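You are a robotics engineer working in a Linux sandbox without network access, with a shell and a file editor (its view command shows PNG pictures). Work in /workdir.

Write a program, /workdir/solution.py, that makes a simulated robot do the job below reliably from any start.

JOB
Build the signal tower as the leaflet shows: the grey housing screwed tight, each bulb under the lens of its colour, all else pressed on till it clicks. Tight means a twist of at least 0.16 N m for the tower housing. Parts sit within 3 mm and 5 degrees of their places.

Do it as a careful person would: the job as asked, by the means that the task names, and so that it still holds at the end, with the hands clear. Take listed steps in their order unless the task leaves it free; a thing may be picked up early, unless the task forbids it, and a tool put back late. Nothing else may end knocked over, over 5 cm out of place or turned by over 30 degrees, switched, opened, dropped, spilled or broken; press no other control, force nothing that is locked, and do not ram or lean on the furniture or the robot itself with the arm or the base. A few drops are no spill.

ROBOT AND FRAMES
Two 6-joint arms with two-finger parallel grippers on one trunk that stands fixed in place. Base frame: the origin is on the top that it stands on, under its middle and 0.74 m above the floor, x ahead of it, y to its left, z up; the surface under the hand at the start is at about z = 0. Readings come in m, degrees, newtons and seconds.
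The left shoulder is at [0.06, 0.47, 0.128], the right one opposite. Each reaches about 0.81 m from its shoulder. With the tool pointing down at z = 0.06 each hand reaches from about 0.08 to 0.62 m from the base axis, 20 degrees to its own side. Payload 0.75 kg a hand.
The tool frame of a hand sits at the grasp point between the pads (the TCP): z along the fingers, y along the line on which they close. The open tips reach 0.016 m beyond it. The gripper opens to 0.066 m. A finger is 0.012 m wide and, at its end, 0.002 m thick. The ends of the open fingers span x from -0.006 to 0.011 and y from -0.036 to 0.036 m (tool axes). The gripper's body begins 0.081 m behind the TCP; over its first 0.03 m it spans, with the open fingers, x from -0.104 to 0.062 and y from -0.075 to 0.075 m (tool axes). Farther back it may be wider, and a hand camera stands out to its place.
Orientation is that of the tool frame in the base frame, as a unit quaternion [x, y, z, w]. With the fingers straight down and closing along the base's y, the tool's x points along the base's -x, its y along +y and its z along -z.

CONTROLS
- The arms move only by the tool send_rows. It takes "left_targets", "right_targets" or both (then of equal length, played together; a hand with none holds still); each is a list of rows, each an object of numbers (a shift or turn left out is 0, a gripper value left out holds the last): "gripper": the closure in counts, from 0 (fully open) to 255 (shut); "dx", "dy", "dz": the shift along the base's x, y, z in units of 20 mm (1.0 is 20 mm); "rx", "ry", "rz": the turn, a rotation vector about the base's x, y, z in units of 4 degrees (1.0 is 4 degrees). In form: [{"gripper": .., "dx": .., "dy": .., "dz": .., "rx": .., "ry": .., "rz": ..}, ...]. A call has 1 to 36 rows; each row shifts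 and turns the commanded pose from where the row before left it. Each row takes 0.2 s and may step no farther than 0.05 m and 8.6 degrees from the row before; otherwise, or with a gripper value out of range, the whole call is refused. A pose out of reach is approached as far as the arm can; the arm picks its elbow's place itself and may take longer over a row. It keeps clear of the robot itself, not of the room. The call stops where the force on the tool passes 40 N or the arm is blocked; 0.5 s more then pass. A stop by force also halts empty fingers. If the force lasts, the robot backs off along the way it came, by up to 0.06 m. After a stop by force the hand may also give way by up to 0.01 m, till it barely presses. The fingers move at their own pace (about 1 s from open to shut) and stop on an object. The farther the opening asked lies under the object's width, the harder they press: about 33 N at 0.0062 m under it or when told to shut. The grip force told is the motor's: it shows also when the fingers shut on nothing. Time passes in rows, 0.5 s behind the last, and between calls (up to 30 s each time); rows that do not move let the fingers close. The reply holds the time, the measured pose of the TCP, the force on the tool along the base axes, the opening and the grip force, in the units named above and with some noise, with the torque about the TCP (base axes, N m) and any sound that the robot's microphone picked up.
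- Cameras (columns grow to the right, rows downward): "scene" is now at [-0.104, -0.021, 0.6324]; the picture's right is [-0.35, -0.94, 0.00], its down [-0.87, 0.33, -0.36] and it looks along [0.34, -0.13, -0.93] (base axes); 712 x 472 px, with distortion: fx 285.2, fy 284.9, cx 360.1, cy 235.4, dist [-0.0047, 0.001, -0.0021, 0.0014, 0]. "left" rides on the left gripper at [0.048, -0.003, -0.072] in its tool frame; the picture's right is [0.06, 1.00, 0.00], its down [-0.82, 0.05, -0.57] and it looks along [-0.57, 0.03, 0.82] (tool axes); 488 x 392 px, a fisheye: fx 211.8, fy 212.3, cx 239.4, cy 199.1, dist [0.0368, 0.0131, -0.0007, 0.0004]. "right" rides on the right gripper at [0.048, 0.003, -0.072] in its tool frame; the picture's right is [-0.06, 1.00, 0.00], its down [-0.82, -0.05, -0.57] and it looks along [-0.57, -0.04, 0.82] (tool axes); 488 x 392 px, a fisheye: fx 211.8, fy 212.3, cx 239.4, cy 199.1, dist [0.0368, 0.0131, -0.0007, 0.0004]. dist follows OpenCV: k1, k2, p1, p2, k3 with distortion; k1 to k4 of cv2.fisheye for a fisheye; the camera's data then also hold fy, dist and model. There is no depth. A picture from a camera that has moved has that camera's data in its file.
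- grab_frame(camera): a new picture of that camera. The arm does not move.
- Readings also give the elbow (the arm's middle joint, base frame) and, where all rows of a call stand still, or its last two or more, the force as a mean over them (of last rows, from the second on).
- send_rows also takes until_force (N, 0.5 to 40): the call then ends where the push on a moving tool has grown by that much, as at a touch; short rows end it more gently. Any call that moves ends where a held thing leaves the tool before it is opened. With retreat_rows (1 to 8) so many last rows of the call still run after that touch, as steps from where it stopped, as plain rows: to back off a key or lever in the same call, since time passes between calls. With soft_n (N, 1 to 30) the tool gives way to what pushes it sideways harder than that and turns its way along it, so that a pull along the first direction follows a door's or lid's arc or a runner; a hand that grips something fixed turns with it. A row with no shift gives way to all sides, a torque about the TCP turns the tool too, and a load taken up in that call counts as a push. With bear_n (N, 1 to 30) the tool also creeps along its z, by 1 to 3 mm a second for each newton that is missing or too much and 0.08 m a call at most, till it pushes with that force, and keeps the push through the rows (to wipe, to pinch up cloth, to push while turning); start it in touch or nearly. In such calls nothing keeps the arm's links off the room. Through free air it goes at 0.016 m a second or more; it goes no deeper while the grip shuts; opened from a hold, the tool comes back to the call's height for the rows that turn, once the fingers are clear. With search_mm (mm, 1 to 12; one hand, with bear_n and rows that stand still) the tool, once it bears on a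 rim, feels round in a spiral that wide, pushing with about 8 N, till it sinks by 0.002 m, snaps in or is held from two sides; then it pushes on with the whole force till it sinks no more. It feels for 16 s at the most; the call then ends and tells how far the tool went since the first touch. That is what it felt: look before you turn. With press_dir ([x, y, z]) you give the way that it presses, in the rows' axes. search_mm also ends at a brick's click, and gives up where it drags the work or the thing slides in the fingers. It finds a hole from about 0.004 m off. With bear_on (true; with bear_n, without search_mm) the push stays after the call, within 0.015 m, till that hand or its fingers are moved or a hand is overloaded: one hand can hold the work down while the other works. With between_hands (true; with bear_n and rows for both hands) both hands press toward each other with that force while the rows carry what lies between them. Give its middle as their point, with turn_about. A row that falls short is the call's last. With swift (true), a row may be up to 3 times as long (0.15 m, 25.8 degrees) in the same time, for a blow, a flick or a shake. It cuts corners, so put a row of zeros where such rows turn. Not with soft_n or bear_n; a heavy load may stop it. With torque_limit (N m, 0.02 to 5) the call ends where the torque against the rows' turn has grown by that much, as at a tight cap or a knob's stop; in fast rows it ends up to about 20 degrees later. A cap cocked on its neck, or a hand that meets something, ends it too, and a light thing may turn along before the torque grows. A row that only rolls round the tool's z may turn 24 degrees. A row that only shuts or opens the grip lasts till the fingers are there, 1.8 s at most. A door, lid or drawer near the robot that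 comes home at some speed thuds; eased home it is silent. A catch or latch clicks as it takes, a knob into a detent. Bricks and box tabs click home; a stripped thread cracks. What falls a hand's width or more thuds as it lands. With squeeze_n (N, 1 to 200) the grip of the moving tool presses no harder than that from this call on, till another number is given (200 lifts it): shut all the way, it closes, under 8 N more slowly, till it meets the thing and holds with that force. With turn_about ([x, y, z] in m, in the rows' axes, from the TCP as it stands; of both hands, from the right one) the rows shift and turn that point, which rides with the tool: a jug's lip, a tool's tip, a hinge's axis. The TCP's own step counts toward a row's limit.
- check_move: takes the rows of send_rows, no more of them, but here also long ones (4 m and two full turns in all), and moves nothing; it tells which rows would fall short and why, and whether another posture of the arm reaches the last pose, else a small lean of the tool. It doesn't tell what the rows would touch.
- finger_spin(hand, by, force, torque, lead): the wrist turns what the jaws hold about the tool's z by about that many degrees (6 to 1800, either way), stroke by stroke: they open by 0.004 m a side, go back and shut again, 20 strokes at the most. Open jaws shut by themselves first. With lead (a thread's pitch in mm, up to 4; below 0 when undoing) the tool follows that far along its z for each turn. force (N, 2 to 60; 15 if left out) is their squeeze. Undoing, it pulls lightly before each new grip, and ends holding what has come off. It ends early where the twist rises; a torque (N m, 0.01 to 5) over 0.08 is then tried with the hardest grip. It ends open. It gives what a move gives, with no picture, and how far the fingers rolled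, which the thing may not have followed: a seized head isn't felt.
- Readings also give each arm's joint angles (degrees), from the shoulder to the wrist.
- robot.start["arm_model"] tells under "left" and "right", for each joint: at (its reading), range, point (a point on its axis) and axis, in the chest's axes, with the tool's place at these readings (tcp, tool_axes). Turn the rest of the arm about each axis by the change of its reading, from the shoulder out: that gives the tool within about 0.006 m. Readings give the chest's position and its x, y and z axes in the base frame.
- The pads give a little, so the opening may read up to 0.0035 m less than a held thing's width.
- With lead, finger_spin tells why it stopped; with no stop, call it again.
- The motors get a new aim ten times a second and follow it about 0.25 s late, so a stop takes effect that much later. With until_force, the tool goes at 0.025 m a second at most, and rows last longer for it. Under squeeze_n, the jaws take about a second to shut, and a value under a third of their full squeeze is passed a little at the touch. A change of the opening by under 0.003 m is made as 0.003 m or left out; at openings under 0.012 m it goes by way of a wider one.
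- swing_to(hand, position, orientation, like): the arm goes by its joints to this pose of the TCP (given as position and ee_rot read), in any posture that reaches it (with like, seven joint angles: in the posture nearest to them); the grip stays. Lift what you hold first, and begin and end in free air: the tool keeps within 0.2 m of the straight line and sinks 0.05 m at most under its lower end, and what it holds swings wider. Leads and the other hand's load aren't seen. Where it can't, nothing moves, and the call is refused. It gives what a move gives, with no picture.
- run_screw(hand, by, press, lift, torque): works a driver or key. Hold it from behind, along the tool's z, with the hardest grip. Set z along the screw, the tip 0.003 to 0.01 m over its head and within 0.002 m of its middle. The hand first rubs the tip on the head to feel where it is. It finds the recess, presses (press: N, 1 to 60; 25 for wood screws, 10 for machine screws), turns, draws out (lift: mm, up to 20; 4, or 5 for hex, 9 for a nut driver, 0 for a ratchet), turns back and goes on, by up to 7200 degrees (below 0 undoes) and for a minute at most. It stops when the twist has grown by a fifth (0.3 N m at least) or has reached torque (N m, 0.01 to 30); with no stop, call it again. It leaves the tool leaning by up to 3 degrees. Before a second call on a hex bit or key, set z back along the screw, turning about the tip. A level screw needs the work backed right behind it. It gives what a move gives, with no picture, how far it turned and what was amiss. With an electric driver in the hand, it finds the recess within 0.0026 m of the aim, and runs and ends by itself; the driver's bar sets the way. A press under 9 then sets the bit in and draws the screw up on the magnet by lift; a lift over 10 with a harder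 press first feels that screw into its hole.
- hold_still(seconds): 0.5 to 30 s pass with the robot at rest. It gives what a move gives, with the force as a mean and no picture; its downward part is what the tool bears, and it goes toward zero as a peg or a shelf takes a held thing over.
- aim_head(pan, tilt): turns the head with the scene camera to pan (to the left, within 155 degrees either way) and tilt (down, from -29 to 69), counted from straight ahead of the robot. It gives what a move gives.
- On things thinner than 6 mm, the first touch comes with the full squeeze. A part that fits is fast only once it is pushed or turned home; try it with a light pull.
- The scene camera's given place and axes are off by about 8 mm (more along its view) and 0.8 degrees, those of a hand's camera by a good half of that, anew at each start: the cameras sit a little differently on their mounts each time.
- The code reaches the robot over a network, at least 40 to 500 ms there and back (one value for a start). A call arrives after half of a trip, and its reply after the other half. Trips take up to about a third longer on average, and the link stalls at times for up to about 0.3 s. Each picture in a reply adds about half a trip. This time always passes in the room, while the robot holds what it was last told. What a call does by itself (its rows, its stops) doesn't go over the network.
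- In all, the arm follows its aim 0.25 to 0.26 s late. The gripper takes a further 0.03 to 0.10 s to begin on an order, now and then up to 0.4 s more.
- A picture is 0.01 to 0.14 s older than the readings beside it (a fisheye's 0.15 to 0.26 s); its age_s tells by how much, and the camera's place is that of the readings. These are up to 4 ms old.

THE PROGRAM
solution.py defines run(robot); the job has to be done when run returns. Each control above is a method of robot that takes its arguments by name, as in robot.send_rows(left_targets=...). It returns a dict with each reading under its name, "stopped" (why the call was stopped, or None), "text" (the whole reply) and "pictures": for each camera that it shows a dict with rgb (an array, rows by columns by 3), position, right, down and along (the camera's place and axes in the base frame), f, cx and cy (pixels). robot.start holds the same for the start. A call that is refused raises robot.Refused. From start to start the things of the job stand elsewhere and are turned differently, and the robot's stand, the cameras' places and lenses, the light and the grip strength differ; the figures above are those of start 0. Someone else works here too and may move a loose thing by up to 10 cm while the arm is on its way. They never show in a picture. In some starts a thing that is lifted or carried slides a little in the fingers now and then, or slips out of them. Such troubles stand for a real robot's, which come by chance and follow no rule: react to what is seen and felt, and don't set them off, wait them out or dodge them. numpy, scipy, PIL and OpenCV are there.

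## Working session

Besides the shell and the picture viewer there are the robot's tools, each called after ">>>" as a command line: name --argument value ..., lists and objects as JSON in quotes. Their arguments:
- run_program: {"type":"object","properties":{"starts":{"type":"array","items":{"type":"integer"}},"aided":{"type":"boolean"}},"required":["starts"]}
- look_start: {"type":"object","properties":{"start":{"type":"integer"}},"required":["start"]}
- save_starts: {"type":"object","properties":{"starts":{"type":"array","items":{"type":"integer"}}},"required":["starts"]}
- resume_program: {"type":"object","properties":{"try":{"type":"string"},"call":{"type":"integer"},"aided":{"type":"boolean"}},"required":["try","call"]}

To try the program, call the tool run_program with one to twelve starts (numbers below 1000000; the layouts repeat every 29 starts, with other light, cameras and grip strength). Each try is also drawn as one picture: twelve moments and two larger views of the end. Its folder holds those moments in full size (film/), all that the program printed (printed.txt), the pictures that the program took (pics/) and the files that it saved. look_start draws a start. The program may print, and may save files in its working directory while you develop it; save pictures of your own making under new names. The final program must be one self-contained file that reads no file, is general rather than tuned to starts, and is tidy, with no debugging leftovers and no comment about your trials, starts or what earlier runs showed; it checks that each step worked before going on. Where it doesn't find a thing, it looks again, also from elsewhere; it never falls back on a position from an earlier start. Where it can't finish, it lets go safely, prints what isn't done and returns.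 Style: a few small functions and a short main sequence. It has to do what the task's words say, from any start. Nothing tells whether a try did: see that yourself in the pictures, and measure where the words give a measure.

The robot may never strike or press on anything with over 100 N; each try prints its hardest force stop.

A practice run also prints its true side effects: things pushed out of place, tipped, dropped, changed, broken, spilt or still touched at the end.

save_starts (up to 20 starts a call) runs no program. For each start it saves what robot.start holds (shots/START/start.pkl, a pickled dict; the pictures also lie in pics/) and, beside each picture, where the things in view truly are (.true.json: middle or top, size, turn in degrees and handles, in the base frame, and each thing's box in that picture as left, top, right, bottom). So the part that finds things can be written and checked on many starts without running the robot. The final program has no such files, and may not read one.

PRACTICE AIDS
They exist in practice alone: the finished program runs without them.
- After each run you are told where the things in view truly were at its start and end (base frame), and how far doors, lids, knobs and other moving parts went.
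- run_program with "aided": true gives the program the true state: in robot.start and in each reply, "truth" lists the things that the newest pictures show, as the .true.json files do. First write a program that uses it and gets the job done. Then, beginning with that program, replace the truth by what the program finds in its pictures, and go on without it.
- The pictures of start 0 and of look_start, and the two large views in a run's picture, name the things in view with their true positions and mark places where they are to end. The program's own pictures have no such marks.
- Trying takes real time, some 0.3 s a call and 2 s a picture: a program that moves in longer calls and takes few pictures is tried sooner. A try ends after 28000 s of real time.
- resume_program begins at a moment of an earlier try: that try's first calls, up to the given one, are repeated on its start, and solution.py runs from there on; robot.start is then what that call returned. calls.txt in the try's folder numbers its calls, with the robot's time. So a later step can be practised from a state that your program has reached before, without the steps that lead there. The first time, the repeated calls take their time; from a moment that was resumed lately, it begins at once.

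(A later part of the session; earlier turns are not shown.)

```bash
cd /workdir; ls -R runs/004_start1; cat runs/004_start1/calls.txt; grep -v -E "^(left_|chest|head)" runs/004_start1/printed.txt | cut -c1-900 | head -90
```

```text
runs/004_start1:
calls.txt
film
film.png
pics
printed.txt
solution.py

runs/004_start1/film:
00_0s.png
01_0s.png
02_5s.png
03_5s.png
04_5s.png
05_5s.png
06_8s.png
07_8s.png
08_8s.png
09_8s.png
10_11s.png
11_11s.png

runs/004_start1/pics:
000_left.json
000_left.png
000_right.json
000_right.png
000_scene.json
000_scene.png
006_right.json
006_right.png
009_scene.json
009_scene.png
011_right.json
011_right.png
1 1.6 s send_rows
2 2.6 s send_rows
3 3.6 s send_rows
4 5.4 s hold_still
5 5.6 s grab_frame
6 6.0 s check_move
7 7.4 s aim_head
8 7.6 s grab_frame
9 10.1 s swing_to
10 10.4 s grab_frame
/workdir/runs/004_start1 ['.link', 'solution.py', 'printed.txt', 'pics'] 3.13.15 (main, Aug  5 2026, 12:25:43) [GCC 15.3.0]
['Refused', 'start']
dict_keys(['stopped', 'text', 'time_s', 'left_position', 'left_ee_rot', 'left_wrist_force', 'left_torque', 'left_gripper_width', 'left_gripper_force', 'left_joint angles', 'left_elbow', 'right_position', 'right_ee_rot', 'right_wrist_force', 'right_torque', 'right_gripper_width', 'right_gripper_force', 'right_joint angles', 'right_elbow', 'chest position', 'chest axes', 'head pan, tilt', 'truth', 'pictures', 'arm_model'])
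[{'name': 'tower housing', 'centre': [0.307, -0.358, 0.023], 'size': [0.05, 0.05, 0.045], 'yaw': 57.0, 'tilt': 0, 'foot_top_z': [0.0, 0.045]}, {'name': 'green bulb', 'centre': [0.379, 0.028, 0.008], 'size': [0.016, 0.016, 0.034], 'yaw': -168.0, 'tilt': 90, 'foot_top_z': [0.0, 0.016]}, {'name': 'green lens', 'centre': [0.347, -0.272, 0.023], 'size': [0.05, 0.05, 0.045], 'yaw': -76.0, 'tilt': 0, 'foot_top_z': [0.0, 0.045]}, {'name': 'yellow bulb', 'centre': [0.403, 0.08, 0.008], 'size': [0.016, 0.016, 0.034], 'yaw': 3.0, 'tilt': 90, 'foot_top_z': [0.0, 0.016]}, {'name': 'yellow lens', 'centre': [0.156, 0.113, 0.023], 'size': [0.05, 0.05, 0.045], 'yaw': 47.0, 'tilt': 0, 'foot_top_z': [0.0, 0.045]}, {'name': 'red bulb', 'centre': [0.367, -0.038, 0.008], 'size': [0.016, 0.016, 0.034], 'yaw': -122.0, 'tilt': 90, 'foot_top_z': [0.0, 0.016]}, {'name': 'red lens', 'centre': [0.402, -0.134, 0.023]
--- ['stopped', 'text', 'time_s', 'left_position', 'left_ee_rot', 'left_wrist_force', 'left_torque', 'left_gripper_width', 'left_gripper_force', 'left_joint angles', 'left_elbow', 'right_position', 'right_ee_rot', 'right_wrist_force', 'right_torque', 'right_gripper_width', 'right_gripper_force', 'right_joint angles', 'right_elbow', "right joints allow a turn about the tool's z of", 'chest position', 'chest axes', 'head pan, tilt', 'truth', 'pictures'] []
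time_s: 1.6
right_position: [0.3096, -0.3615, 0.1258]
right_ee_rot: [-0.001, 1.0, 0.001, 0.004]
right_wrist_force: [0.2, -0.3, 3.8]
right_torque: [-0.08, 0.25, 0.02]
right_gripper_width: 0.066
right_gripper_force: 0.2
right_joint angles: [23.6, -13.0, 0.0, 124.1, -0.1, 68.4, 23.6]
right_elbow: [0.051, -0.4739, 0.434]
right joints allow a turn about the tool's z of: [150.0, -200.0]
2.8138113021850586
--- ['stopped', 'text', 'time_s', 'left_position', 'left_ee_rot', 'left_wrist_force', 'left_mean force', 'left_torque', 'left_gripper_width', 'left_gripper_force', 'left_joint angles', 'left_elbow', 'right_position', 'right_ee_rot', 'right_wrist_force', 'right_mean force', 'right_torque', 'right_gripper_width', 'right_gripper_force', 'right_joint angles', 'right_elbow', "right joints allow a turn about the tool's z of", 'chest position', 'chest axes', 'head pan, tilt', 'truth', 'pictures'] []
time_s: 2.6
right_position: [0.3094, -0.3612, 0.125]
right_ee_rot: [-0.001, 1.0, 0.001, 0.005]
right_wrist_force: [-0.2, -1.1, 3.7]
right_mean force: [0.3, -0.57, 4.34]
right_torque: [-0.1, 0.3, 0.01]
right_gripper_width: 0.066
right_gripper_force: 0.0
right_joint angles: [23.7, -13.0, 0.0, 124.3, -0.2, 68.2, 23.6]
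right_elbow: [0.0521, -0.4738, 0.4341]
right joints allow a turn about the tool's z of: [150.0, -200.0]
--- ['stopped', 'text', 'time_s', 'left_position', 'left_ee_rot', 'left_wrist_force', 'left_mean force', 'left_torque', 'left_gripper_width', 'left_gripper_force', 'left_joint angles', 'left_elbow', 'right_position', 'right_ee_rot', 'right_wrist_force', 'right_mean force', 'right_torque', 'right_gripper_width', 'right_gripper_force', 'right_joint angles', 'right_elbow', "right joints allow a turn about the tool's z of", 'chest position', 'chest axes', 'head pan, tilt', 'truth', 'pictures'] []
time_s: 3.6
right_position: [0.3092, -0.3612, 0.1247]
right_ee_rot: [-0.001, 1.0, 0.0, 0.004]
right_wrist_force: [0.7, -1.8, 3.9]
right_mean force: [-0.21, -0.77, 3.93]
right_torque: [-0.06, 0.24, -0.03]
right_gripper_width: 0.066
right_gripper_force: 0.1
right_joint angles: [23.7, -12.9, 0.0, 124.3, -0.2, 68.2, 23.6]
right_elbow: [0.0521, -0.4738, 0.4341]
right joints allow a turn about the tool's z of: [150.0, -200.0]
--- ['stopped', 'text', 'time_s', 'left_position', 'left_ee_rot', 'left_wrist_force', 'left_mean force', 'left_torque', 'left_gripper_width', 'left_gripper_force', 'left_joint angles', 'left_elbow', 'right_position', 'right_ee_rot', 'right_wrist_force', 'right_mean force', 'right_torque', 'right_gripper_width', 'right_gripper_force', 'right_joint angles', 'right_elbow', 'chest position', 'chest axes', 'head pan, tilt', 'truth', 'pictures'] []
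time_s: 5.4
right_position: [0.3088, -0.3611, 0.1245]
right_ee_rot: [-0.001, 1.0, 0.0, 0.004]
right_wrist_force: [-0.6, -1.1, 3.0]
right_mean force: [-0.24, -0.92, 3.49]
right_torque: [0.0, 0.22, -0.01]
right_gripper_width: 0.066
right_gripper_force: 0.0
right_joint angles: [23.7, -12.9, 0.0, 124.4, -0.2, 68.2, 23.6]
right_elbow: [0.0521, -0.4738, 0.4341]
--- ['stopped', 'text', 'taken', 'truth', 'pictures'] ['right']
taken
[{'name': 'tower housing', 'centre': [0.307, -0.358, 0.023], 'size': [0.05, 0.05, 0.045], 'yaw': 57.0, 'tilt': 0, 'foot_top_z': [0.0, 0.045]}, {'name': 'green bulb', 'centre': [0.379, 0.028, 0.008], 'size': [0.016, 0.016, 0.034], 'yaw': -168.0, 'tilt': 90, 'foot_top_z': [0.0, 0.016]}, {'name': 'green lens', 'centre': [0.347, -0.272, 0.023], 'size': [0.05, 0.05, 0.045], 'yaw': -76.0, 'tilt': 0, 'foot_top_z': [0.0, 0.045]}, {'name': 'yellow bulb', 'centre': [0.403, 0.08, 0.008], 'size': [0.016, 0.016, 0.034], 'yaw': 3.0, 'tilt': 90, 'foot_top_z': [0.0, 0.016]}, {'name': 'yellow lens', 'centre': [0.156, 0.113, 0.023], 'size': [0.05, 0.05, 0.045], 'yaw': 47.0, 'tilt': 0, 'foot_top_z': [0.0, 0.045]}, {'name': 'red bulb', 'centre': [0.367, -0.038, 0.008], 'size': [0.016, 0.016, 0.034], 'yaw': -122.0, 'tilt': 90, 'foot_top_z': [0.0, 0.016]}, {'name': 'red lens', 'centre': [0.402, -0.134, 0.023]
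--- ['stopped', 'text', 'every row is in reach', 'truth', 'pictures'] []
every row is in reach
--- ['stopped', 'text', 'time_s', 'left_position', 'left_ee_rot', 'left_wrist_force', 'left_torque', 'left_gripper_width', 'left_gripper_force', 'left_joint angles', 'left_elbow', 'right_position', 'right_ee_rot', 'right_wrist_force', 'right_torque', 'right_gripper_width', 'right_gripper_force', 'right_joint angles', 'right_elbow', 'chest position', 'chest axes', 'head pan, tilt', 'truth', 'pictures'] []
time_s: 7.4
right_position: [0.3087, -0.3612, 0.1241]
right_ee_rot: [-0.001, 1.0, 0.0, 0.003]
right_wrist_force: [-0.8, -0.3, 3.0]
right_torque: [-0.02, 0.21, -0.03]
right_gripper_width: 0.066
right_gripper_force: 0.1
right_joint angles: [23.8, -12.9, 0.0, 124.4, -0.2, 68.1, 23.6]
right_elbow: [0.0521, -0.4738, 0.4341]
--- ['stopped', 'text', 'taken', 'truth', 'pictures'] ['scene']
taken
--- ['stopped', 'text', 'time_s', 'left_position', 'left_ee_rot', 'left_wrist_force', 'left_torque', 'left_gripper_width', 'left_gripper_force', 'left_joint angles', 'left_elbow', 'right_position', 'right_ee_rot', 'right_wrist_force', 'right_torque', 'right_gripper_width', 'right_gripper_force', 'right_joint angles', 'right_elbow', 'chest position', 'chest axes', 'head pan, tilt', 'truth', 'pictures'] []
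time_s: 10.1
right_position: [0.0507, -0.2004, 0.1441]
right_ee_rot: [-0.665, 0.671, 0.233, 0.233]
right_wrist_force: [1.0, 7.3, 2.3]
right_torque: [-0.3, 0.02, -0.06]
right_gripper_width: 0.066
right_gripper_force: 0.1
right_joint angles: [93.8, -37.8, 0.0, 147.5, -4.7, 32.0, 7.4]
right_elbow: [0.0691, -0.6059, 0.402]
--- ['stopped', 'text', 'taken', 'truth', 'pictures'] ['right']
taken
```

View /workdir/runs/004_start1/film.png

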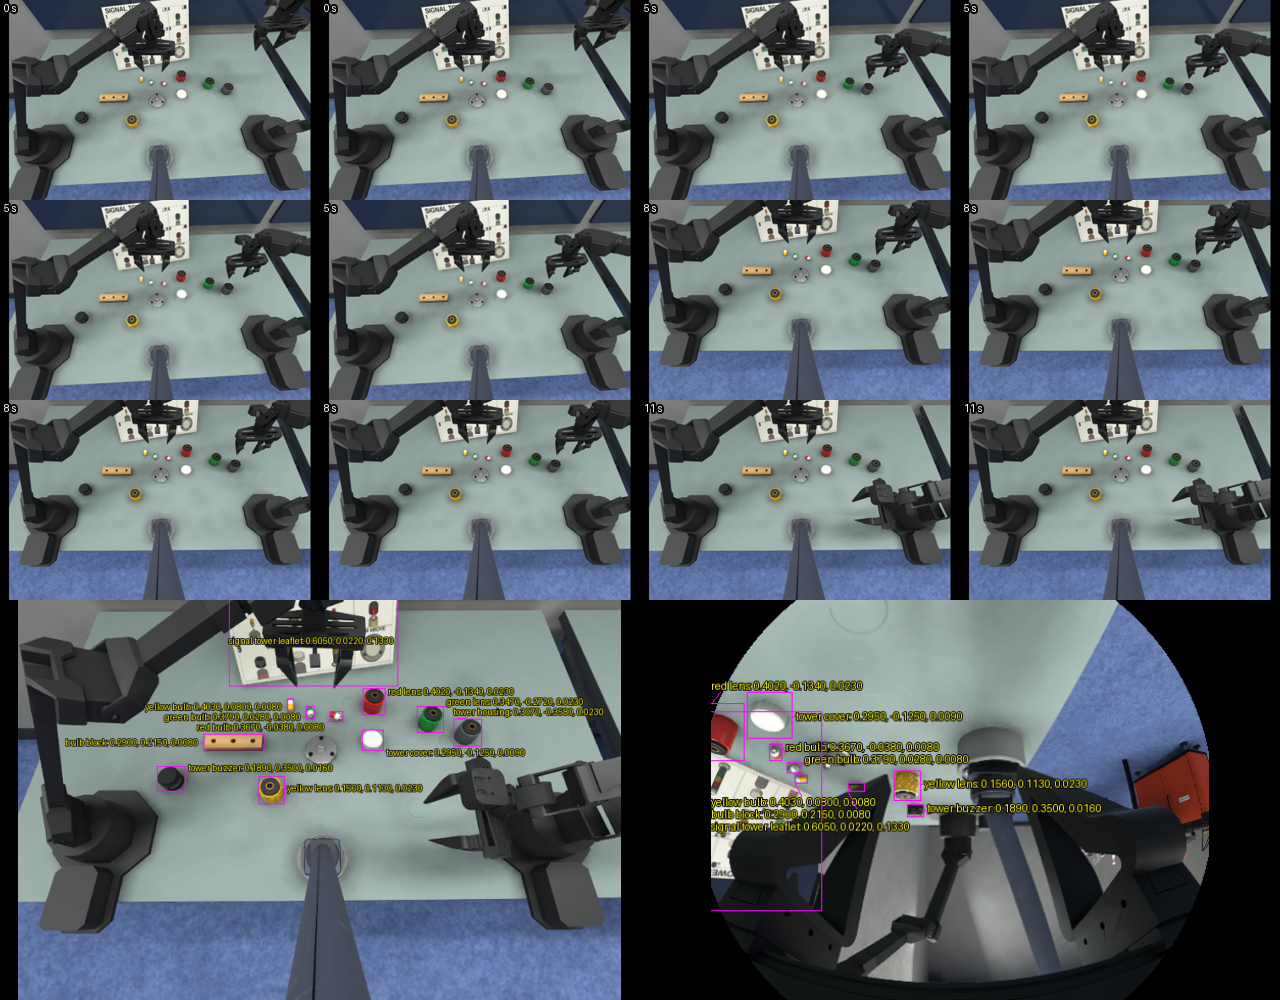

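```bash
cd /workdir; python3 -c "
import cv2,numpy as np
a=cv2.imread('runs/004_start1/pics/006_right.png');b=cv2.imread('runs/004_start1/pics/011_right.png')[::-1,::-1]
cv2.imwrite('v/a.png',cv2.resize(np.hstack([a,b]),None,fx=1.7,fy=1.7,interpolation=cv2.INTER_CUBIC))
"; cat runs/004_start1/pics/011_right.json
```

```text
{"position": [0.047, -0.28, 0.1705], "right": [-0.9978, 0.0519, 0.0395], "down": [0.0525, 0.2807, 0.9583], "along": [0.0386, 0.9584, -0.2829], "f": 211.8, "cx": 239.4, "cy": 199.1, "fy": 212.3, "dist": [0.0368, 0.0131, -0.0007, 0.0004], "model": "fisheye", "age_s": 0.232}
```

View /workdir/v/a.png

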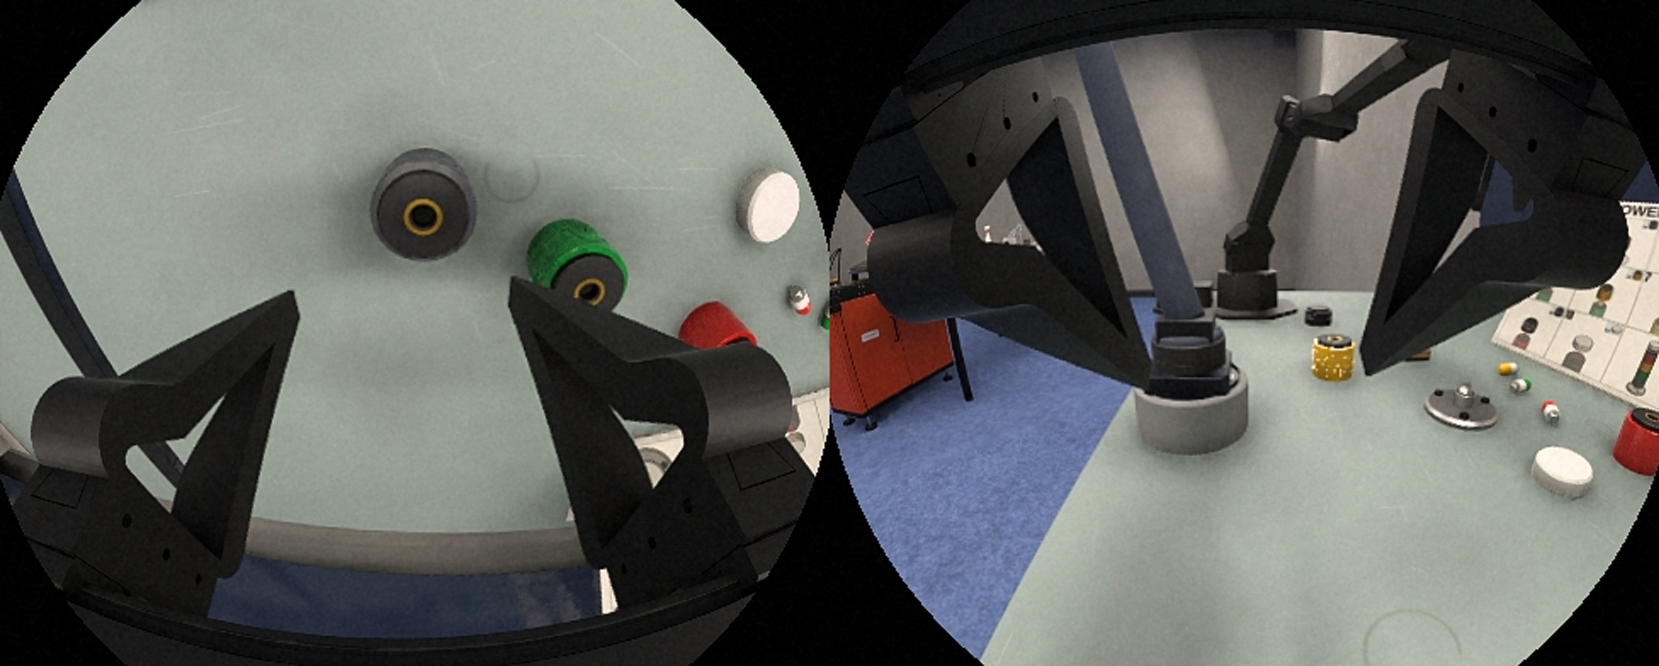

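```bash
mkdir -p /workdir/dev; cd /workdir/dev; cat > lib0.py <<'EOF'
import numpy as np, time, os, sys, pickle, cv2
from scipy.spatial.transform import Rotation as Rot
DOWN=Rot.from_quat([0,1,0,0])
SH={'left':np.array([0.06,0.47,0.128]),'right':np.array([0.06,-0.47,0.128])}
def ori(yaw,tilt=0):
    return Rot.from_euler('z',yaw,degrees=True)*Rot.from_euler('y',-tilt,degrees=True)*DOWN
def az(h,p):
    d=np.array(p)[:2]-SH[h][:2]; return np.degrees(np.arctan2(d[1],d[0]))
def rows_to(p0,R0,p1,R1,n=None,step=0.03,ang=7):
    d=np.array(p1)-p0; rv=(R1*R0.inv()).as_rotvec(degrees=True)
    n=n or max(1,int(np.ceil(max(np.linalg.norm(d)/step,np.linalg.norm(rv)/ang))))
    return [dict(dx=d[0]/n/0.02,dy=d[1]/n/0.02,dz=d[2]/n/0.02,rx=rv[0]/n/4,ry=rv[1]/n/4,rz=rv[2]/n/4) for _ in range(n)]
class B:
    def __init__(s,robot):
        s.robot=robot; s.r=robot.start; s.log=[]; s.truth=robot.start.get('truth')
    def p(s,h): return np.array(s.r[h+'_position'])
    def R(s,h): return Rot.from_quat(s.r[h+'_ee_rot'])
    def T(s,name): return [t for t in s.truth if t['name']==name][0]
    def c(s,name): return np.array(s.T(name)['centre'])
    def call(s,f,**k):
        r=getattr(s.robot,f)(**k)
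        if 'left_position' in r: s.r=r
        if r.get('truth'): s.truth=r['truth']
        if r['stopped']: print('STOPPED',f,r['stopped'])
        extra=[l for l in r['text'].split('\n') if not l.startswith(('left_','right_','time_s','chest','head pan','taken','truth','left joints','right joints'))]
        if extra: print('   >>',extra)
        return r
    def rows(s,h,rows,**k):
        r=None
        for i in range(0,len(rows),36): r=s.call('send_rows',**{h+'_targets':rows[i:i+36]},**k)
        return r
    def go(s,h,p,R=None,n=1,**k):
        R=R or s.R(h)
        for i in range(n): s.rows(h,rows_to(s.p(h),s.R(h),p,R),**k)
    def rel(s,h,d,n=None,**k):
        return s.rows(h,rows_to(np.zeros(3),DOWN,d,DOWN,n),**k)
    def grip(s,h,w,**k):
        return s.rows(h,[dict(gripper=float(np.clip(255*(1-w/0.066),0,255)))],**k)
    def pic(s,cam,tag=''):
        r=s.call('grab_frame',camera=cam)
        s.log.append(dict(tag=tag,cam=cam,pic=r['pictures'][cam],truth=r.get('truth'),r={k:v for k,v in s.r.items() if k not in('pictures','truth','text')}))
        return r['pictures'][cam]
    def st(s,h,tag=''):
        print(tag,h,'t',s.r['time_s'],'p',np.round(s.p(h)*1000,1),'F',s.r[h+'_wrist_force'],'T',s.r[h+'_torque'],'w',s.r[h+'_gripper_width'],s.r[h+'_gripper_force'])
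    def save(s): pickle.dump(s.log,open('log.pkl','wb'))
EOF
cat > e1.py <<'EOF'
def run(robot):
    b=B(robot)
    b.go('left',[0.25,0.3,0.25],ori(-40))
    b.go('right',[0.25,-0.3,0.25],ori(40))
    b.call('aim_head',pan=0,tilt=65)
    b.pic('scene')
    # tracking test
    h='right'
    for d in [(0,0,-.05),(0,0,.002),(0,0,.002),(0,0,.002),(0,0,.002),(0,0,.002),(0,0,.002),(0,0,-.002),(0,0,-.002),(0,0,-.002),(0,0,-.002),(0,0,-.002)]+[(.002,0,0)]*5+[(-.002,0,0)]*5+[(0,.002,0)]*5+[(0,-.002,0)]*5:
        b.rel(h,d); b.st(h,str(d))
    rng=np.random.default_rng(0)
    for h,sg in (('right',-1),('left',1)):
        for i in range(14):
            p=np.array([rng.uniform(0.18,0.36),sg*rng.uniform(-0.02,0.25),rng.uniform(0.09,0.2)])
            R=ori(az(h,p)+rng.uniform(-60,60),rng.uniform(-15,25))
            b.go(h,p,R); b.call('hold_still',seconds=0.5); b.pic(h,'cal'); 
            print(h,np.round((b.p(h)-p)*1000,1),np.round((b.R(h)*R.inv()).as_rotvec(degrees=True),1))
        b.go(h,[0.25,0.33*sg,0.25],ori(-40*sg))
    b.save()
EOF
cat lib0.py e1.py > ../solution.py
```

```text
(no output)
```

>>> run_program --starts '[1,9,16]' --aided true

```text
start 1: the program ran to its end; ended at 154 s after 122 calls; force stops 0; side effects: none; picture: runs/005_start1/film.png
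truly, at the start (base frame, m): tower housing middle [0.307, -0.358, 0.023], turned 57.0 degrees; green bulb middle [0.379, 0.028, 0.008], turned -168.0 degrees; green lens middle [0.347, -0.272, 0.023], turned -76.0 degrees; yellow bulb middle [0.403, 0.08, 0.008], turned 3.0 degrees; yellow lens middle [0.156, 0.113, 0.023], turned 47.0 degrees; red bulb middle [0.367, -0.038, 0.008], turned -122.0 degrees; red lens middle [0.402, -0.134, 0.023], turned 13.0 degrees; tower buzzer middle [0.189, 0.35, 0.016], turned 162.0 degrees; tower cover middle [0.295, -0.125, 0.009], turned -71.0 degrees; bulb block middle [0.29, 0.215, 0.008], turned -90.0 degrees; signal tower leaflet middle [0.605, 0.022, 0.133], turned -80.0 degrees
truly, at the end (base frame, m): tower housing middle [0.307, -0.358, 0.023], turned 57.0 degrees; green bulb middle [0.379, 0.028, 0.008], turned -168.0 degrees; green lens middle [0.347, -0.272, 0.023], turned -76.0 degrees; yellow bulb middle [0.403, 0.08, 0.008], turned 3.0 degrees; yellow lens middle [0.156, 0.113, 0.023], turned 47.0 degrees; red bulb middle [0.367, -0.038, 0.008], turned -122.0 degrees; red lens middle [0.402, -0.134, 0.023], turned 13.0 degrees; tower buzzer middle [0.189, 0.35, 0.016], turned 162.0 degrees; tower cover middle [0.295, -0.125, 0.009], turned -71.0 degrees; bulb block middle [0.29, 0.215, 0.008], turned -90.0 degrees
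 0.08, 0.01] w 0.066 0.0
(-0.002, 0, 0) right t 25.9 p [ 254.9 -298.9  203.2] F [3.1, 2.6, 2.7] T [-0.02, 0.07, 0.02] w 0.066 0.1
(-0.002, 0, 0) right t 26.9 p [ 253.  -298.6  201.8] F [5.4, 3.2, 3.5] T [-0.02, 0.06, 0.03] w 0.066 0.0
(-0.002, 0, 0) right t 27.9 p [ 251.7 -298.5  200.5] F [6.6, 4.5, 0.6] T [0.09, -0.08, 0.06] w 0.066 0.1
(0, 0.002, 0) right t 28.8 p [ 250.3 -297.2  200.5] F [4.0, 2.6, 0.4] T [0.08, -0.03, 0.02] w 0.066 0.1
(0, 0.002, 0) right t 29.8 p [ 248.7 -295.9  200.6] F [2.5, -0.3, -1.9] T [0.06, 0.01, 0.02] w 0.066 0.0
(0, 0.002, 0) right t 30.8 p [ 248.3 -295.4  200.7] F [-1.0, -2.2, -3.8] T [0.02, 0.01, 0.05] w 0.066 0.0
(0, 0.002, 0) right t 31.7 p [ 247.8 -293.9  201.3] F [-2.3, -3.9, -4.1] T [-0.13, 0.15, 0.02] w 0.066 0.0
(0, 0.002, 0) right t 32.7 p [ 247.3 -292.5  202.2] F [-4.2, -4.8, -3.0] T [-0.05, 0.09, 0.04] w 0.066 0.1
(0, -0.002, 0) right t 33.7 p [ 247.6 -292.2  202.6] F [-1.3, -2.2, -1.4] T [0.01, 0.03, -0.02] w 0.066 0.1
(0, -0.002, 0) right t 34.6 p [ 248.4 -292.8  202.7] F [-0.3, 1.6, -0.2] T [0.06, 0.03, 0.0] w 0.066 0.1
(0, -0.002, 0) right t 35.6 p [ 249.5 -294.3  202.7] F [1.8, 2.3, 2.3] T [-0.09, 0.14, -0.04] w 0.066 0.1
(0, -0.002, 0) right t 36.6 p [ 250.4 -295.3  202.3] F [2.4, 4.1, 2.6] T [0.02, 0.03, -0.03] w 0.066 0.1
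(0, -0.002, 0) right t 37.5 p [ 250.8 -296.3  201.6] F [4.1, 3.4, 3.0] T [0.07, -0.01, 0.0] w 0.066 0.0
right [-2.2 -7.4  0.3] [-0.9 -0.3  0. ]
right [  2.4   7.5 -13.2] [-0.3  1.7 -0.2]
right [-2.2 -4.2 10. ] [-0.9 -1.2  0.5]
right [-0.5  1.2 -2.7] [-0.9  0.5 -0.6]
right [ 3.3 -2.4  5. ] [ 1.   1.  -0.1]
right [-0.3  3.6 -1.8] [-0.2  0.6  0.5]
right [-2.  -2.8  2.4] [ 0.6 -0.1 -0.6]
right [  1.6   0.8 -14.4] [-1.6  1.   0.3]
right [-4.  -0.4 14.9] [-1.  -2.   0.7]
right [-0.1 -2.3 -2.8] [-0.9  0.2 -0.2]
right [0.8 3.6 1.9] [ 0.2 -0.7 -0.3]
right [  3.    3.3 -10.9] [-1.4  1.  -0.5]
right [-3.  -7.  10.1] [0.8 1.1 0.1]
right [ 0.6  4.3 -0.3] [ 0.  -0.6  0.6]
left [-0.1  2.1  4.6] [ 0.2 -0.7 -0. ]
left [ 0.8  3.  -5.4] [ 0.3 -0.   0.1]
left [-2.  -0.  -0.1] [ 0.1  0.5 -0.1]
left [ 4.  -5.5 -9.2] [ 0.6  2.  -0. ]
left [-1.7  1.7 14.8] [ 1.2 -1.  -0. ]
left [-0.3  3.1 -5.6] [1.3 0.4 0.2]
left [  1.3  -4.3 -16. ] [1.4 0.4 0.4]
left [ 0.9 -0.9  4.5] [ 1.6  3.4 -0.4]
left [-2.3  4.1 10.4] [-1.4 -0.3  0.1]
left [-0.9 -2.3 -2.6] [ 1.7  0.9 -1.2]
left [-0.2  1.9  5. ] [-1.4  0.4  0.7]
left [ 0.1  0.2 -5.1] [ 1.2  1.2 -0.3]
left [-0.4  2.1  4.3] [ 0.7 -1.6 -0.4]
left [ 1.5 -3.9 -5.9] [1.4 0.4 0.2]

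start 9: the program ran to its end; ended at 160 s after 122 calls; force stops 0; side effects: none; picture: runs/005_start9/film.png
truly, at the start (base frame, m): tower housing middle [0.322, -0.135, 0.023], turned 155.0 degrees; green bulb middle [0.251, 0.055, 0.008], turned -19.0 degrees; green lens middle [0.122, -0.094, 0.023], turned 90.0 degrees; yellow bulb middle [0.106, 0.152, 0.008], turned 115.0 degrees; yellow lens middle [0.345, 0.213, 0.023], turned 85.0 degrees; red bulb middle [0.146, -0.022, 0.008], turned -132.0 degrees; red lens middle [0.212, -0.147, 0.023], turned -109.0 degrees; tower buzzer middle [0.326, 0.006, 0.016], turned 99.0 degrees; tower cover middle [0.361, -0.253, 0.009], turned -19.0 degrees; signal tower leaflet middle [0.548, -0.001, 0.133], turned -95.0 degrees; bulb block middle [0.24, 0.165, 0.008], turned -90.0 degrees
truly, at the end (base frame, m): tower housing middle [0.322, -0.135, 0.023], turned 155.0 degrees; green bulb middle [0.251, 0.055, 0.008], turned -19.0 degrees; green lens middle [0.122, -0.094, 0.023], turned 90.0 degrees; yellow bulb middle [0.106, 0.152, 0.008], turned 115.0 degrees; yellow lens middle [0.345, 0.213, 0.023], turned 85.0 degrees; red bulb middle [0.146, -0.022, 0.008], turned -132.0 degrees; red lens middle [0.212, -0.147, 0.023], turned -109.0 degrees; tower buzzer middle [0.326, 0.006, 0.016], turned 99.0 degrees; tower cover middle [0.361, -0.253, 0.009], turned -19.0 degrees; bulb block middle [0.24, 0.165, 0.008], turned -90.0 degrees
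 w 0.0661 0.0
(-0.002, 0, 0) right t 27.0 p [ 255.4 -300.3  204. ] F [2.6, 1.0, 0.5] T [0.0, -0.15, 0.04] w 0.0661 0.0
(-0.002, 0, 0) right t 28.0 p [ 254.4 -299.3  203.8] F [5.0, 3.5, 1.1] T [0.11, -0.18, 0.04] w 0.0661 0.2
(-0.002, 0, 0) right t 29.0 p [ 252.5 -299.4  202.1] F [6.3, 5.1, 2.3] T [0.04, -0.08, 0.03] w 0.0661 0.1
(0, 0.002, 0) right t 30.0 p [ 251.1 -298.6  202.2] F [5.5, 2.5, 1.0] T [0.09, -0.11, -0.01] w 0.0661 0.1
(0, 0.002, 0) right t 31.0 p [ 250.1 -297.7  202.1] F [1.8, -0.2, -0.5] T [0.0, -0.03, 0.0] w 0.0661 0.1
(0, 0.002, 0) right t 32.0 p [ 249.  -296.2  202.3] F [0.2, -0.7, -4.1] T [0.11, -0.21, 0.06] w 0.0661 0.1
(0, 0.002, 0) right t 33.0 p [ 248.1 -295.   202.5] F [-2.5, -4.1, -4.4] T [-0.01, -0.01, 0.05] w 0.0661 0.2
(0, 0.002, 0) right t 34.0 p [ 247.8 -293.2  203.9] F [-5.0, -5.5, -4.7] T [-0.02, -0.01, 0.01] w 0.0661 0.0
(0, -0.002, 0) right t 35.1 p [ 247.9 -293.   204.2] F [-1.8, -1.2, -1.9] T [-0.08, 0.07, 0.01] w 0.0661 0.0
(0, -0.002, 0) right t 36.1 p [ 249.2 -294.1  204.4] F [0.4, -0.2, 0.1] T [-0.02, -0.01, -0.03] w 0.0661 0.1
(0, -0.002, 0) right t 37.1 p [ 250.3 -295.6  204.3] F [2.7, 3.2, 1.6] T [0.02, -0.05, -0.01] w 0.0661 0.0
(0, -0.002, 0) right t 38.1 p [ 250.8 -296.6  203.4] F [4.0, 6.2, 3.5] T [0.05, -0.08, -0.02] w 0.0661 0.0
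(0, -0.002, 0) right t 39.1 p [ 251.1 -298.1  203. ] F [5.6, 5.7, 2.3] T [0.08, -0.14, -0.02] w 0.0661 0.1
right [-1.6 -6.7 -0.5] [-0.9 -0.5  0.1]
right [  0.5   5.5 -10.8] [-0.6  1.6  0.3]
right [ 1.8 -0.7  8.5] [-0.9 -1.4  0.2]
right [-1.2 -0.5 -1. ] [-0.5  0.4 -0.4]
right [ 0.7 -4.1  1.8] [ 0.3  1.2 -0. ]
right [0.4 6.7 1.1] [-0.1  0.1  0. ]
right [-3.2 -5.5  2.2] [ 0.1 -0.2 -0.1]
right [  1.6   2.  -14. ] [-1.5  1.6 -0.2]
right [-2.4 -0.1 12. ] [-1.7 -2.1  0.7]
right [ 1.  -2.2 -1.7] [-0.4 -0.2 -0.5]
right [1.  2.4 0.1] [ 0.3 -0.4  0.1]
right [ 5.2  3.1 -6. ] [-1.3  0.5 -0.6]
right [-5.5 -5.3  5.4] [1.  1.1 0.4]
right [-0.2  4.5  0.1] [-0.  -0.2  0.5]
left [-3.5  0.2  4.8] [ 0.  -0.6 -0.3]
left [ 1.6  1.4 -5.2] [0.8 0.  0.4]
left [-1.8 -0.1 -1.4] [ 0.   0.5 -0.2]
left [ 3.6 -2.6 -8.5] [ 0.8  1.9 -0.2]
left [-0.3 -0.1 14.4] [ 1.3 -1.4 -0.1]
left [-2.3  4.6 -7.9] [0.9 0.6 0.6]
left [  2.7  -4.6 -14.4] [1.5 0.4 0.1]
left [ 0.7 -1.6  4.6] [ 1.3  3.3 -0.6]
left [-1.6  4.5 10.4] [-1.1 -0.2  0.1]
left [-0.3 -1.4 -2.7] [ 2.   0.8 -1.3]
left [-0.6  2.4  3.4] [-0.9  0.7  0.9]
left [-2.1 -2.  -1.9] [ 0.6  1.5 -0.3]
left [-1.   3.1  2. ] [ 0.7 -1.5 -0.5]
left [ 1.4 -6.1 -5.9] [1.5 0.4 0.1]

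start 16: the program ran to its end; ended at 157 s after 122 calls; force stops 0; side effects: none; picture: runs/005_start16/film.png
truly, at the start (base frame, m): tower housing middle [0.365, 0.023, 0.023], turned -173.0 degrees; green bulb middle [0.365, 0.225, 0.008], turned -167.0 degrees; green lens middle [0.372, -0.074, 0.023], turned 144.0 degrees; yellow bulb middle [0.3, 0.195, 0.008], turned 45.0 degrees; yellow lens middle [0.135, -0.151, 0.023], turned -101.0 degrees; red bulb middle [0.377, 0.151, 0.008], turned -114.0 degrees; red lens middle [0.319, -0.26, 0.023], turned 42.0 degrees; tower buzzer middle [0.244, 0.355, 0.016], turned 166.0 degrees; tower cover middle [0.262, 0.087, 0.009], turned 61.0 degrees; signal tower leaflet middle [0.538, 0.009, 0.133], turned -91.0 degrees; bulb block middle [0.19, 0.215, 0.008], turned -90.0 degrees
truly, at the end (base frame, m): tower housing middle [0.365, 0.023, 0.023], turned -173.0 degrees; green bulb middle [0.365, 0.225, 0.008], turned -167.0 degrees; green lens middle [0.372, -0.074, 0.023], turned 144.0 degrees; yellow bulb middle [0.3, 0.195, 0.008], turned 45.0 degrees; yellow lens middle [0.135, -0.151, 0.023], turned -101.0 degrees; red bulb middle [0.377, 0.151, 0.008], turned -114.0 degrees; red lens middle [0.319, -0.26, 0.023], turned 42.0 degrees; tower buzzer middle [0.244, 0.355, 0.016], turned 166.0 degrees; tower cover middle [0.262, 0.087, 0.009], turned 61.0 degrees; bulb block middle [0.19, 0.215, 0.008], turned -90.0 degrees
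-0.07, 0.03, 0.01] w 0.066 0.1
(-0.002, 0, 0) right t 26.2 p [ 255.2 -301.4  204.2] F [4.1, 2.1, 2.5] T [-0.03, 0.01, 0.02] w 0.066 0.1
(-0.002, 0, 0) right t 27.3 p [ 254.  -300.9  203.3] F [5.9, 4.1, 2.9] T [-0.04, 0.0, 0.04] w 0.066 0.0
(-0.002, 0, 0) right t 28.3 p [ 252.4 -300.4  202.8] F [5.3, 4.2, 1.6] T [0.0, -0.05, 0.03] w 0.066 0.1
(0, 0.002, 0) right t 29.2 p [ 251.1 -299.3  202.9] F [4.4, 3.1, 1.6] T [-0.04, -0.03, 0.03] w 0.066 0.1
(0, 0.002, 0) right t 30.2 p [ 249.7 -297.8  202.8] F [1.3, -0.1, -0.3] T [-0.11, 0.04, 0.0] w 0.066 0.1
(0, 0.002, 0) right t 31.2 p [ 248.  -296.5  203. ] F [-2.0, -2.0, -2.9] T [-0.12, 0.13, 0.0] w 0.066 0.1
(0, 0.002, 0) right t 32.2 p [ 248.  -295.4  203.2] F [-3.5, -3.5, -3.7] T [-0.14, 0.11, -0.01] w 0.066 0.1
(0, 0.002, 0) right t 33.2 p [ 248.  -293.5  204.4] F [-3.9, -4.6, -4.5] T [-0.09, 0.05, -0.01] w 0.066 0.0
(0, -0.002, 0) right t 34.1 p [ 248.3 -293.5  204.5] F [-1.2, -0.3, 0.0] T [-0.18, 0.15, 0.0] w 0.066 0.0
(0, -0.002, 0) right t 35.1 p [ 248.8 -294.4  204.3] F [1.3, 1.0, 0.3] T [0.03, -0.03, -0.03] w 0.066 0.1
(0, -0.002, 0) right t 36.2 p [ 250.2 -295.6  204.5] F [2.6, 1.7, 1.0] T [0.01, -0.06, -0.03] w 0.066 0.1
(0, -0.002, 0) right t 37.2 p [ 251.2 -297.2  204.3] F [4.5, 6.0, 2.5] T [0.07, -0.08, -0.04] w 0.066 0.1
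(0, -0.002, 0) right t 38.2 p [ 250.5 -298.4  202.7] F [4.8, 6.1, 2.7] T [0.07, -0.08, -0.01] w 0.066 0.1
right [-0.4 -5.1 -2.3] [-0.8 -0.4  0.2]
right [-1.3  4.5 -6.6] [-0.4  1.4 -0. ]
right [ 0.1 -2.8  7.7] [-0.9 -1.   0.2]
right [0.5 1.8 0.5] [-0.1  0.8 -0.4]
right [-0.8 -2.5  1.3] [ 0.4  0.6 -0.1]
right [0.9 4.8 0.2] [-0.   0.4  0.2]
right [-1.5 -4.6 -2.6] [ 0.3 -0.2 -0.4]
right [ -0.    3.5 -10. ] [-1.4  1.4  0. ]
right [ 0.3 -1.5 12.1] [-1.6 -2.   1.1]
right [ 1.  -1.8 -2.3] [-0.4 -0.  -0.6]
right [-0.3  1.4  0.8] [-0.  -0.5 -0.4]
right [ 2.4  4.2 -8.5] [-0.7  1.1 -0.3]
right [-5.3 -7.1  9.2] [ 0.8  1.2 -0.1]
right [ 3.7  5.2 -0. ] [-0.5 -0.9  0.7]
left [-0.6  0.8  3.7] [ 0.1 -0.7 -0.3]
left [-0.4  2.5 -6.3] [0.3 0.3 0.3]
left [-0.1  0.4 -0.8] [0.1 0.4 0.2]
left [ 3.7 -4.2 -4.8] [ 0.5  1.7 -0.3]
left [-0.6  2.2 11.1] [ 1.2 -0.5 -0. ]
left [ 0.4  2.1 -3.4] [ 0.6 -0.1  0.4]
left [  2.9  -2.6 -14.6] [1.5 0.5 0.2]
left [-1.3 -0.9  3.5] [ 1.3  3.3 -0.8]
left [-0.4  4.   8.9] [-1.1 -0.4 -0. ]
left [-3.7 -0.7 -1.6] [ 2.   0.4 -1.3]
left [1.8 2.3 6.1] [-1.1  0.9  0.8]
left [-1.  -3.6 -4.3] [ 0.5  1.2 -0.1]
left [-0.7  1.9  3.2] [ 0.7 -1.4 -0.4]
left [ 0.4 -0.7 -4.9] [ 1.5  0.4 -0. ]
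```

```bash
cd /workdir; head -24 runs/005_start1/printed.txt | cut -c1-130; ls -la runs/005_start1/ | head -12; python3 -c "
import pickle,cv2,numpy as np
L=pickle.load(open('runs/005_start1/log.pkl','rb'))
ims=[l['pic']['rgb'][:,:,::-1] for l in L[1:]]
a=[ims[i] for i in (0,3,6,15,18,21)]
cv2.imwrite('v/a.png',np.vstack([np.hstack(a[:3]),np.hstack(a[3:])]))
print(L[3]['truth'][:3])
"
```

```text
(0, 0, -0.05) right t 7.5 p [ 248.3 -299.7  200.5] F [6.4, 4.5, 2.9] T [-0.08, 0.22, -0.04] w 0.066 0.0
(0, 0, 0.002) right t 8.5 p [ 248.2 -299.8  199.2] F [3.2, 1.6, -0.6] T [0.06, -0.02, -0.03] w 0.066 0.0
(0, 0, 0.002) right t 9.5 p [ 248.3 -300.   199.9] F [0.9, 1.3, -4.5] T [0.21, -0.18, -0.01] w 0.066 0.1
(0, 0, 0.002) right t 10.4 p [ 248.1 -300.2  201.1] F [0.0, 1.0, -4.2] T [0.24, -0.15, -0.05] w 0.066 0.1
(0, 0, 0.002) right t 11.4 p [ 248.6 -299.9  203.9] F [-0.7, 0.0, -5.1] T [0.22, -0.19, -0.05] w 0.066 0.1
(0, 0, 0.002) right t 12.4 p [ 248.3 -299.7  205.1] F [0.1, -0.1, -4.6] T [0.23, -0.19, -0.04] w 0.066 0.1
(0, 0, 0.002) right t 13.3 p [ 249.2 -298.9  207.9] F [-0.9, -0.5, -4.4] T [0.25, -0.16, -0.02] w 0.066 0.2
(0, 0, -0.002) right t 14.3 p [ 249.1 -299.1  208.2] F [1.0, 2.1, -1.6] T [0.05, 0.0, -0.02] w 0.066 0.0
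(0, 0, -0.002) right t 15.3 p [ 249.7 -298.5  208.2] F [3.6, 3.7, 3.3] T [-0.17, 0.24, -0.06] w 0.066 0.2
(0, 0, -0.002) right t 16.2 p [ 249.5 -299.   207.2] F [3.0, 4.5, 4.7] T [-0.15, 0.23, -0.01] w 0.066 0.1
(0, 0, -0.002) right t 17.2 p [ 249.5 -298.9  205.1] F [4.9, 2.3, 2.9] T [-0.17, 0.2, -0.05] w 0.066 0.1
(0, 0, -0.002) right t 18.2 p [ 249.9 -298.4  204.1] F [3.5, 2.5, 3.5] T [-0.14, 0.26, -0.03] w 0.066 0.0
(0.002, 0, 0) right t 19.1 p [ 250.5 -299.4  203.1] F [1.8, 1.8, 3.4] T [-0.17, 0.25, 0.01] w 0.066 0.1
(0.002, 0, 0) right t 20.1 p [ 251.4 -299.8  203. ] F [-0.6, 0.6, 0.6] T [-0.16, 0.22, -0.05] w 0.066 0.1
(0.002, 0, 0) right t 21.1 p [ 252.3 -300.4  203.2] F [-3.5, -1.7, -0.1] T [-0.14, 0.24, -0.03] w 0.066 0.1
(0.002, 0, 0) right t 22.1 p [ 254.1 -301.5  203. ] F [-5.6, -4.1, -2.6] T [-0.15, 0.25, -0.03] w 0.066 0.0
(0.002, 0, 0) right t 23.0 p [ 255.9 -301.   202.7] F [-5.5, -3.6, -2.3] T [-0.18, 0.17, -0.05] w 0.066 0.1
(-0.002, 0, 0) right t 24.0 p [ 256.8 -301.   203.5] F [-2.4, -1.8, -0.7] T [-0.06, 0.15, -0.04] w 0.066 0.1
(-0.002, 0, 0) right t 25.0 p [ 256.5 -300.6  203.5] F [0.7, 0.8, 1.7] T [-0.08, 0.08, 0.01] w 0.066 0.0
(-0.002, 0, 0) right t 25.9 p [ 254.9 -298.9  203.2] F [3.1, 2.6, 2.7] T [-0.02, 0.07, 0.02] w 0.066 0.1
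(-0.002, 0, 0) right t 26.9 p [ 253.  -298.6  201.8] F [5.4, 3.2, 3.5] T [-0.02, 0.06, 0.03] w 0.066 0.0
(-0.002, 0, 0) right t 27.9 p [ 251.7 -298.5  200.5] F [6.6, 4.5, 0.6] T [0.09, -0.08, 0.06] w 0.066 0.1
(0, 0.002, 0) right t 28.8 p [ 250.3 -297.2  200.5] F [4.0, 2.6, 0.4] T [0.08, -0.03, 0.02] w 0.066 0.1
(0, 0.002, 0) right t 29.8 p [ 248.7 -295.9  200.6] F [2.5, -0.3, -1.9] T [0.06, 0.01, 0.02] w 0.066 0.0
total 18068
drwxr-xr-x 4 agent agent     4096 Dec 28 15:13 .
drwxr-xr-x 7 agent agent     4096 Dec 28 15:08 ..
-rw-r--r-- 1 agent agent     2542 Jan  1  1970 calls.txt
drwxr-xr-x 2 agent agent     4096 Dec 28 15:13 film
-rw-r--r-- 1 agent agent  1297431 Jan  1  1970 film.png
-rw-r--r-- 1 agent agent 17169196 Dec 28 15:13 log.pkl
drwxr-xr-x 2 agent agent     4096 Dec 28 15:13 pics
-rw-r--r-- 1 agent agent     4493 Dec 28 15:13 printed.txt
-rw-r--r-- 1 agent agent     3446 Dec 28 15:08 solution.py
[{'name': 'tower housing', 'centre': [0.307, -0.358, 0.023], 'size': [0.05, 0.05, 0.045], 'yaw': 57.0, 'tilt': 0, 'foot_top_z': [0.0, 0.045]}, {'name': 'green bulb', 'centre': [0.379, 0.028, 0.008], 'size': [0.016, 0.016, 0.034], 'yaw': -168.0, 'tilt': 90, 'foot_top_z': [0.0, 0.016]}, {'name': 'green lens', 'centre': [0.347, -0.272, 0.023], 'size': [0.05, 0.05, 0.045], 'yaw': -76.0, 'tilt': 0, 'foot_top_z': [0.0, 0.045]}]
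```

View /workdir/v/a.png

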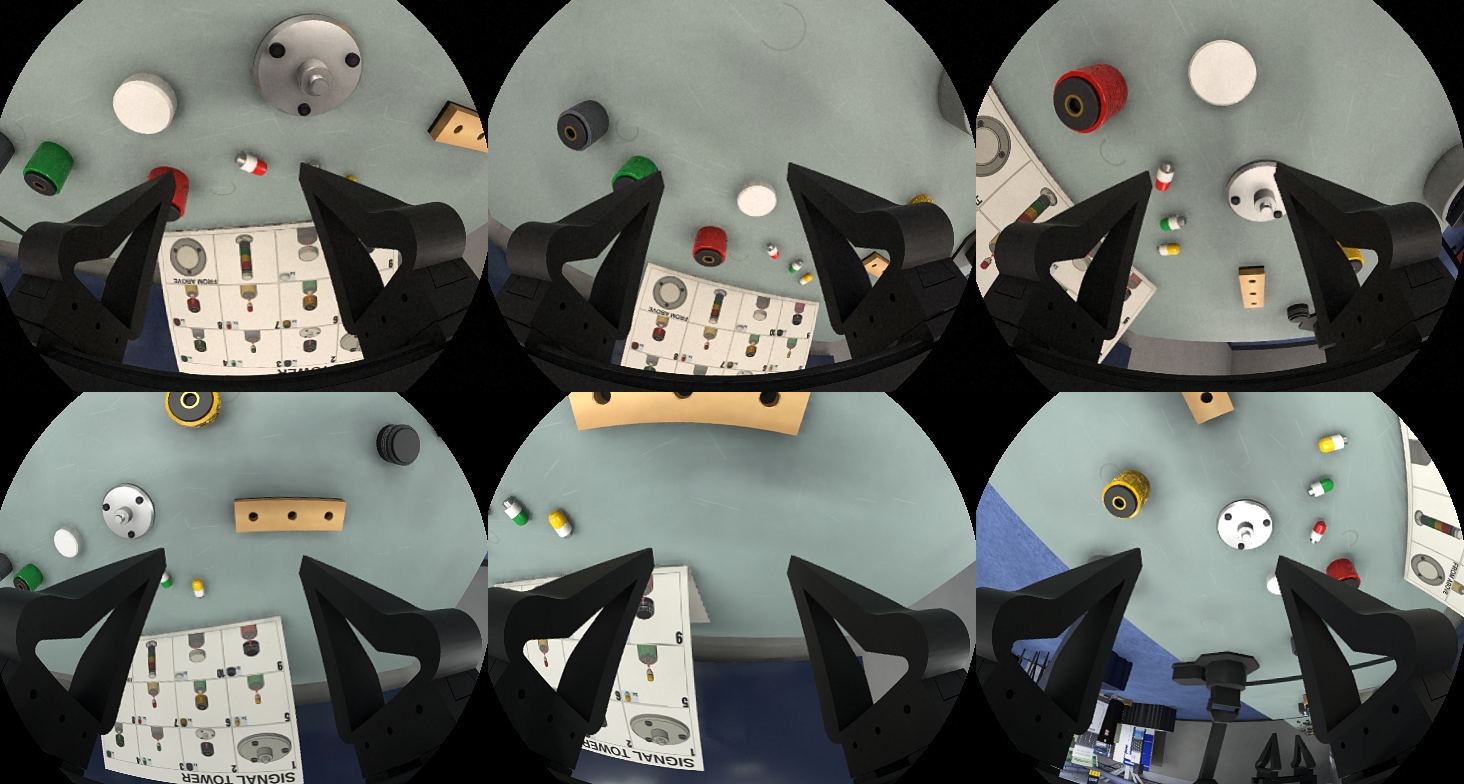

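```bash
cd /workdir/dev; python3 - <<'EOF'
s=open('lib0.py').read()
s=s.replace("class B:","""_out=open('out.txt','w')
def print(*a):
    _out.write(' '.join(str(x) for x in a)+'\\n'); _out.flush()
class B:""")
s=s.replace("""        for i in range(n): s.rows(h,rows_to(s.p(h),s.R(h),p,R),**k)
""","""        cp,cR=s.cmd[h]
        s.rows(h,rows_to(cp,cR,p,R),**k)
        for i in range(n-1):
            cp,cR=s.cmd[h]; s.rows(h,rows_to(cp,cR,cp+(p-s.p(h)),R*s.R(h).inv()*cR),**k)
""")
s=s.replace("""        r=None
        for i""","""        r=None
        cp,cR=s.cmd[h]
        for w in rows:
            cp=cp+0.02*np.array([w.get(a,0) for a in('dx','dy','dz')]); cR=Rot.from_rotvec([4*w.get(a,0) for a in('rx','ry','rz')],degrees=True)*cR
        s.cmd[h]=(cp,cR)
        for i""")
s=s.replace("s.truth=robot.start.get('truth')","s.truth=robot.start.get('truth'); s.cmd={h:(s.p(h),s.R(h)) for h in SH}")
s=s.replace("R=R or s.R(h)","R=s.cmd[h][1] if R is None else R; p=np.array(p,float)")
s=s.replace("""'F',s.r[h+'_wrist_force']""","""'cmd-p',np.round((s.cmd[h][0]-s.p(h))*1000,1),'F',s.r[h+'_wrist_force']""")
open('lib0.py','w').write(s)
EOF
cat > e2.py <<'EOF'
def show(b,h,name,z):
    o='left' if h=='right' else 'right'; sg=1 if h=='left' else -1
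    c=b.c(name); R=ori(az(h,c))
    b.go(h,[c[0],c[1],0.12],R); b.go(h,[c[0],c[1],0.075],R,n=2); b.pic(h,name+' above')
    b.go(h,[c[0],c[1],z+0.003],R,n=2); b.pic(h,name+' around'); b.st(h,name)
    b.grip(h,0); b.st(h,'gripped'); b.pic(h,name+' gripped'); print(b.T(name))
    b.go(h,[c[0],c[1],0.12],R); b.st(h,'lifted'); b.pic(h,name+' lifted'); print(b.T(name))
    b.go(h,[0.25,sg*0.02,0.2],ori(-90*sg,0)); b.st(h,'shown'); print(b.T(name))
    b.go(o,[0.25,-sg*0.03,0.15],ori(90*sg,90)); b.pic(o,name+' under')
    b.go(o,[0.25,-sg*0.04,0.19],ori(90*sg,55)); b.pic(o,name+' side')
    b.go(o,[0.25,-sg*0.16,0.17],ori(90*sg,55))
    b.go(h,[c[0],c[1],0.12],R); b.go(h,[c[0],c[1],z+0.003],R); b.grip(h,0.066); b.go(h,[c[0],c[1],0.15],R)
def run(robot):
    b=B(robot)
    b.go('left',[0.25,0.16,0.2],ori(-90,55))
    b.go('right',[0.25,-0.3,0.25],ori(40))
    b.call('aim_head',pan=0,tilt=65)
    show(b,'right','tower housing',0.03)
    show(b,'right','green lens',0.03)
    show(b,'right','tower cover',0.017)
    b.go('left',[0.25,0.3,0.25],ori(-40))
    b.go('right',[0.25,-0.16,0.2],ori(90,55))
    show(b,'left','tower buzzer',0.02)
    b.go('right',[0.25,-0.3,0.25],ori(40))
    b.go('left',[0.27,0.07,0.12],ori(-90,35)); b.go('left',[0.27,0.06,0.05],ori(-90,35)); b.pic('left','base side')
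    b.go('left',[0.27,0.0,0.08],ori(-90,0)); b.pic('left','base top')
    c=b.c('yellow bulb')
    b.go('left',c+[0,0,0.08],ori(-90,0));b.go('left',c+[0,0,0.025],ori(-90,0)); b.pic('left','bulb')
    b.save()
EOF
cat lib0.py e2.py > ../solution.py
```

```text
(no output)
```

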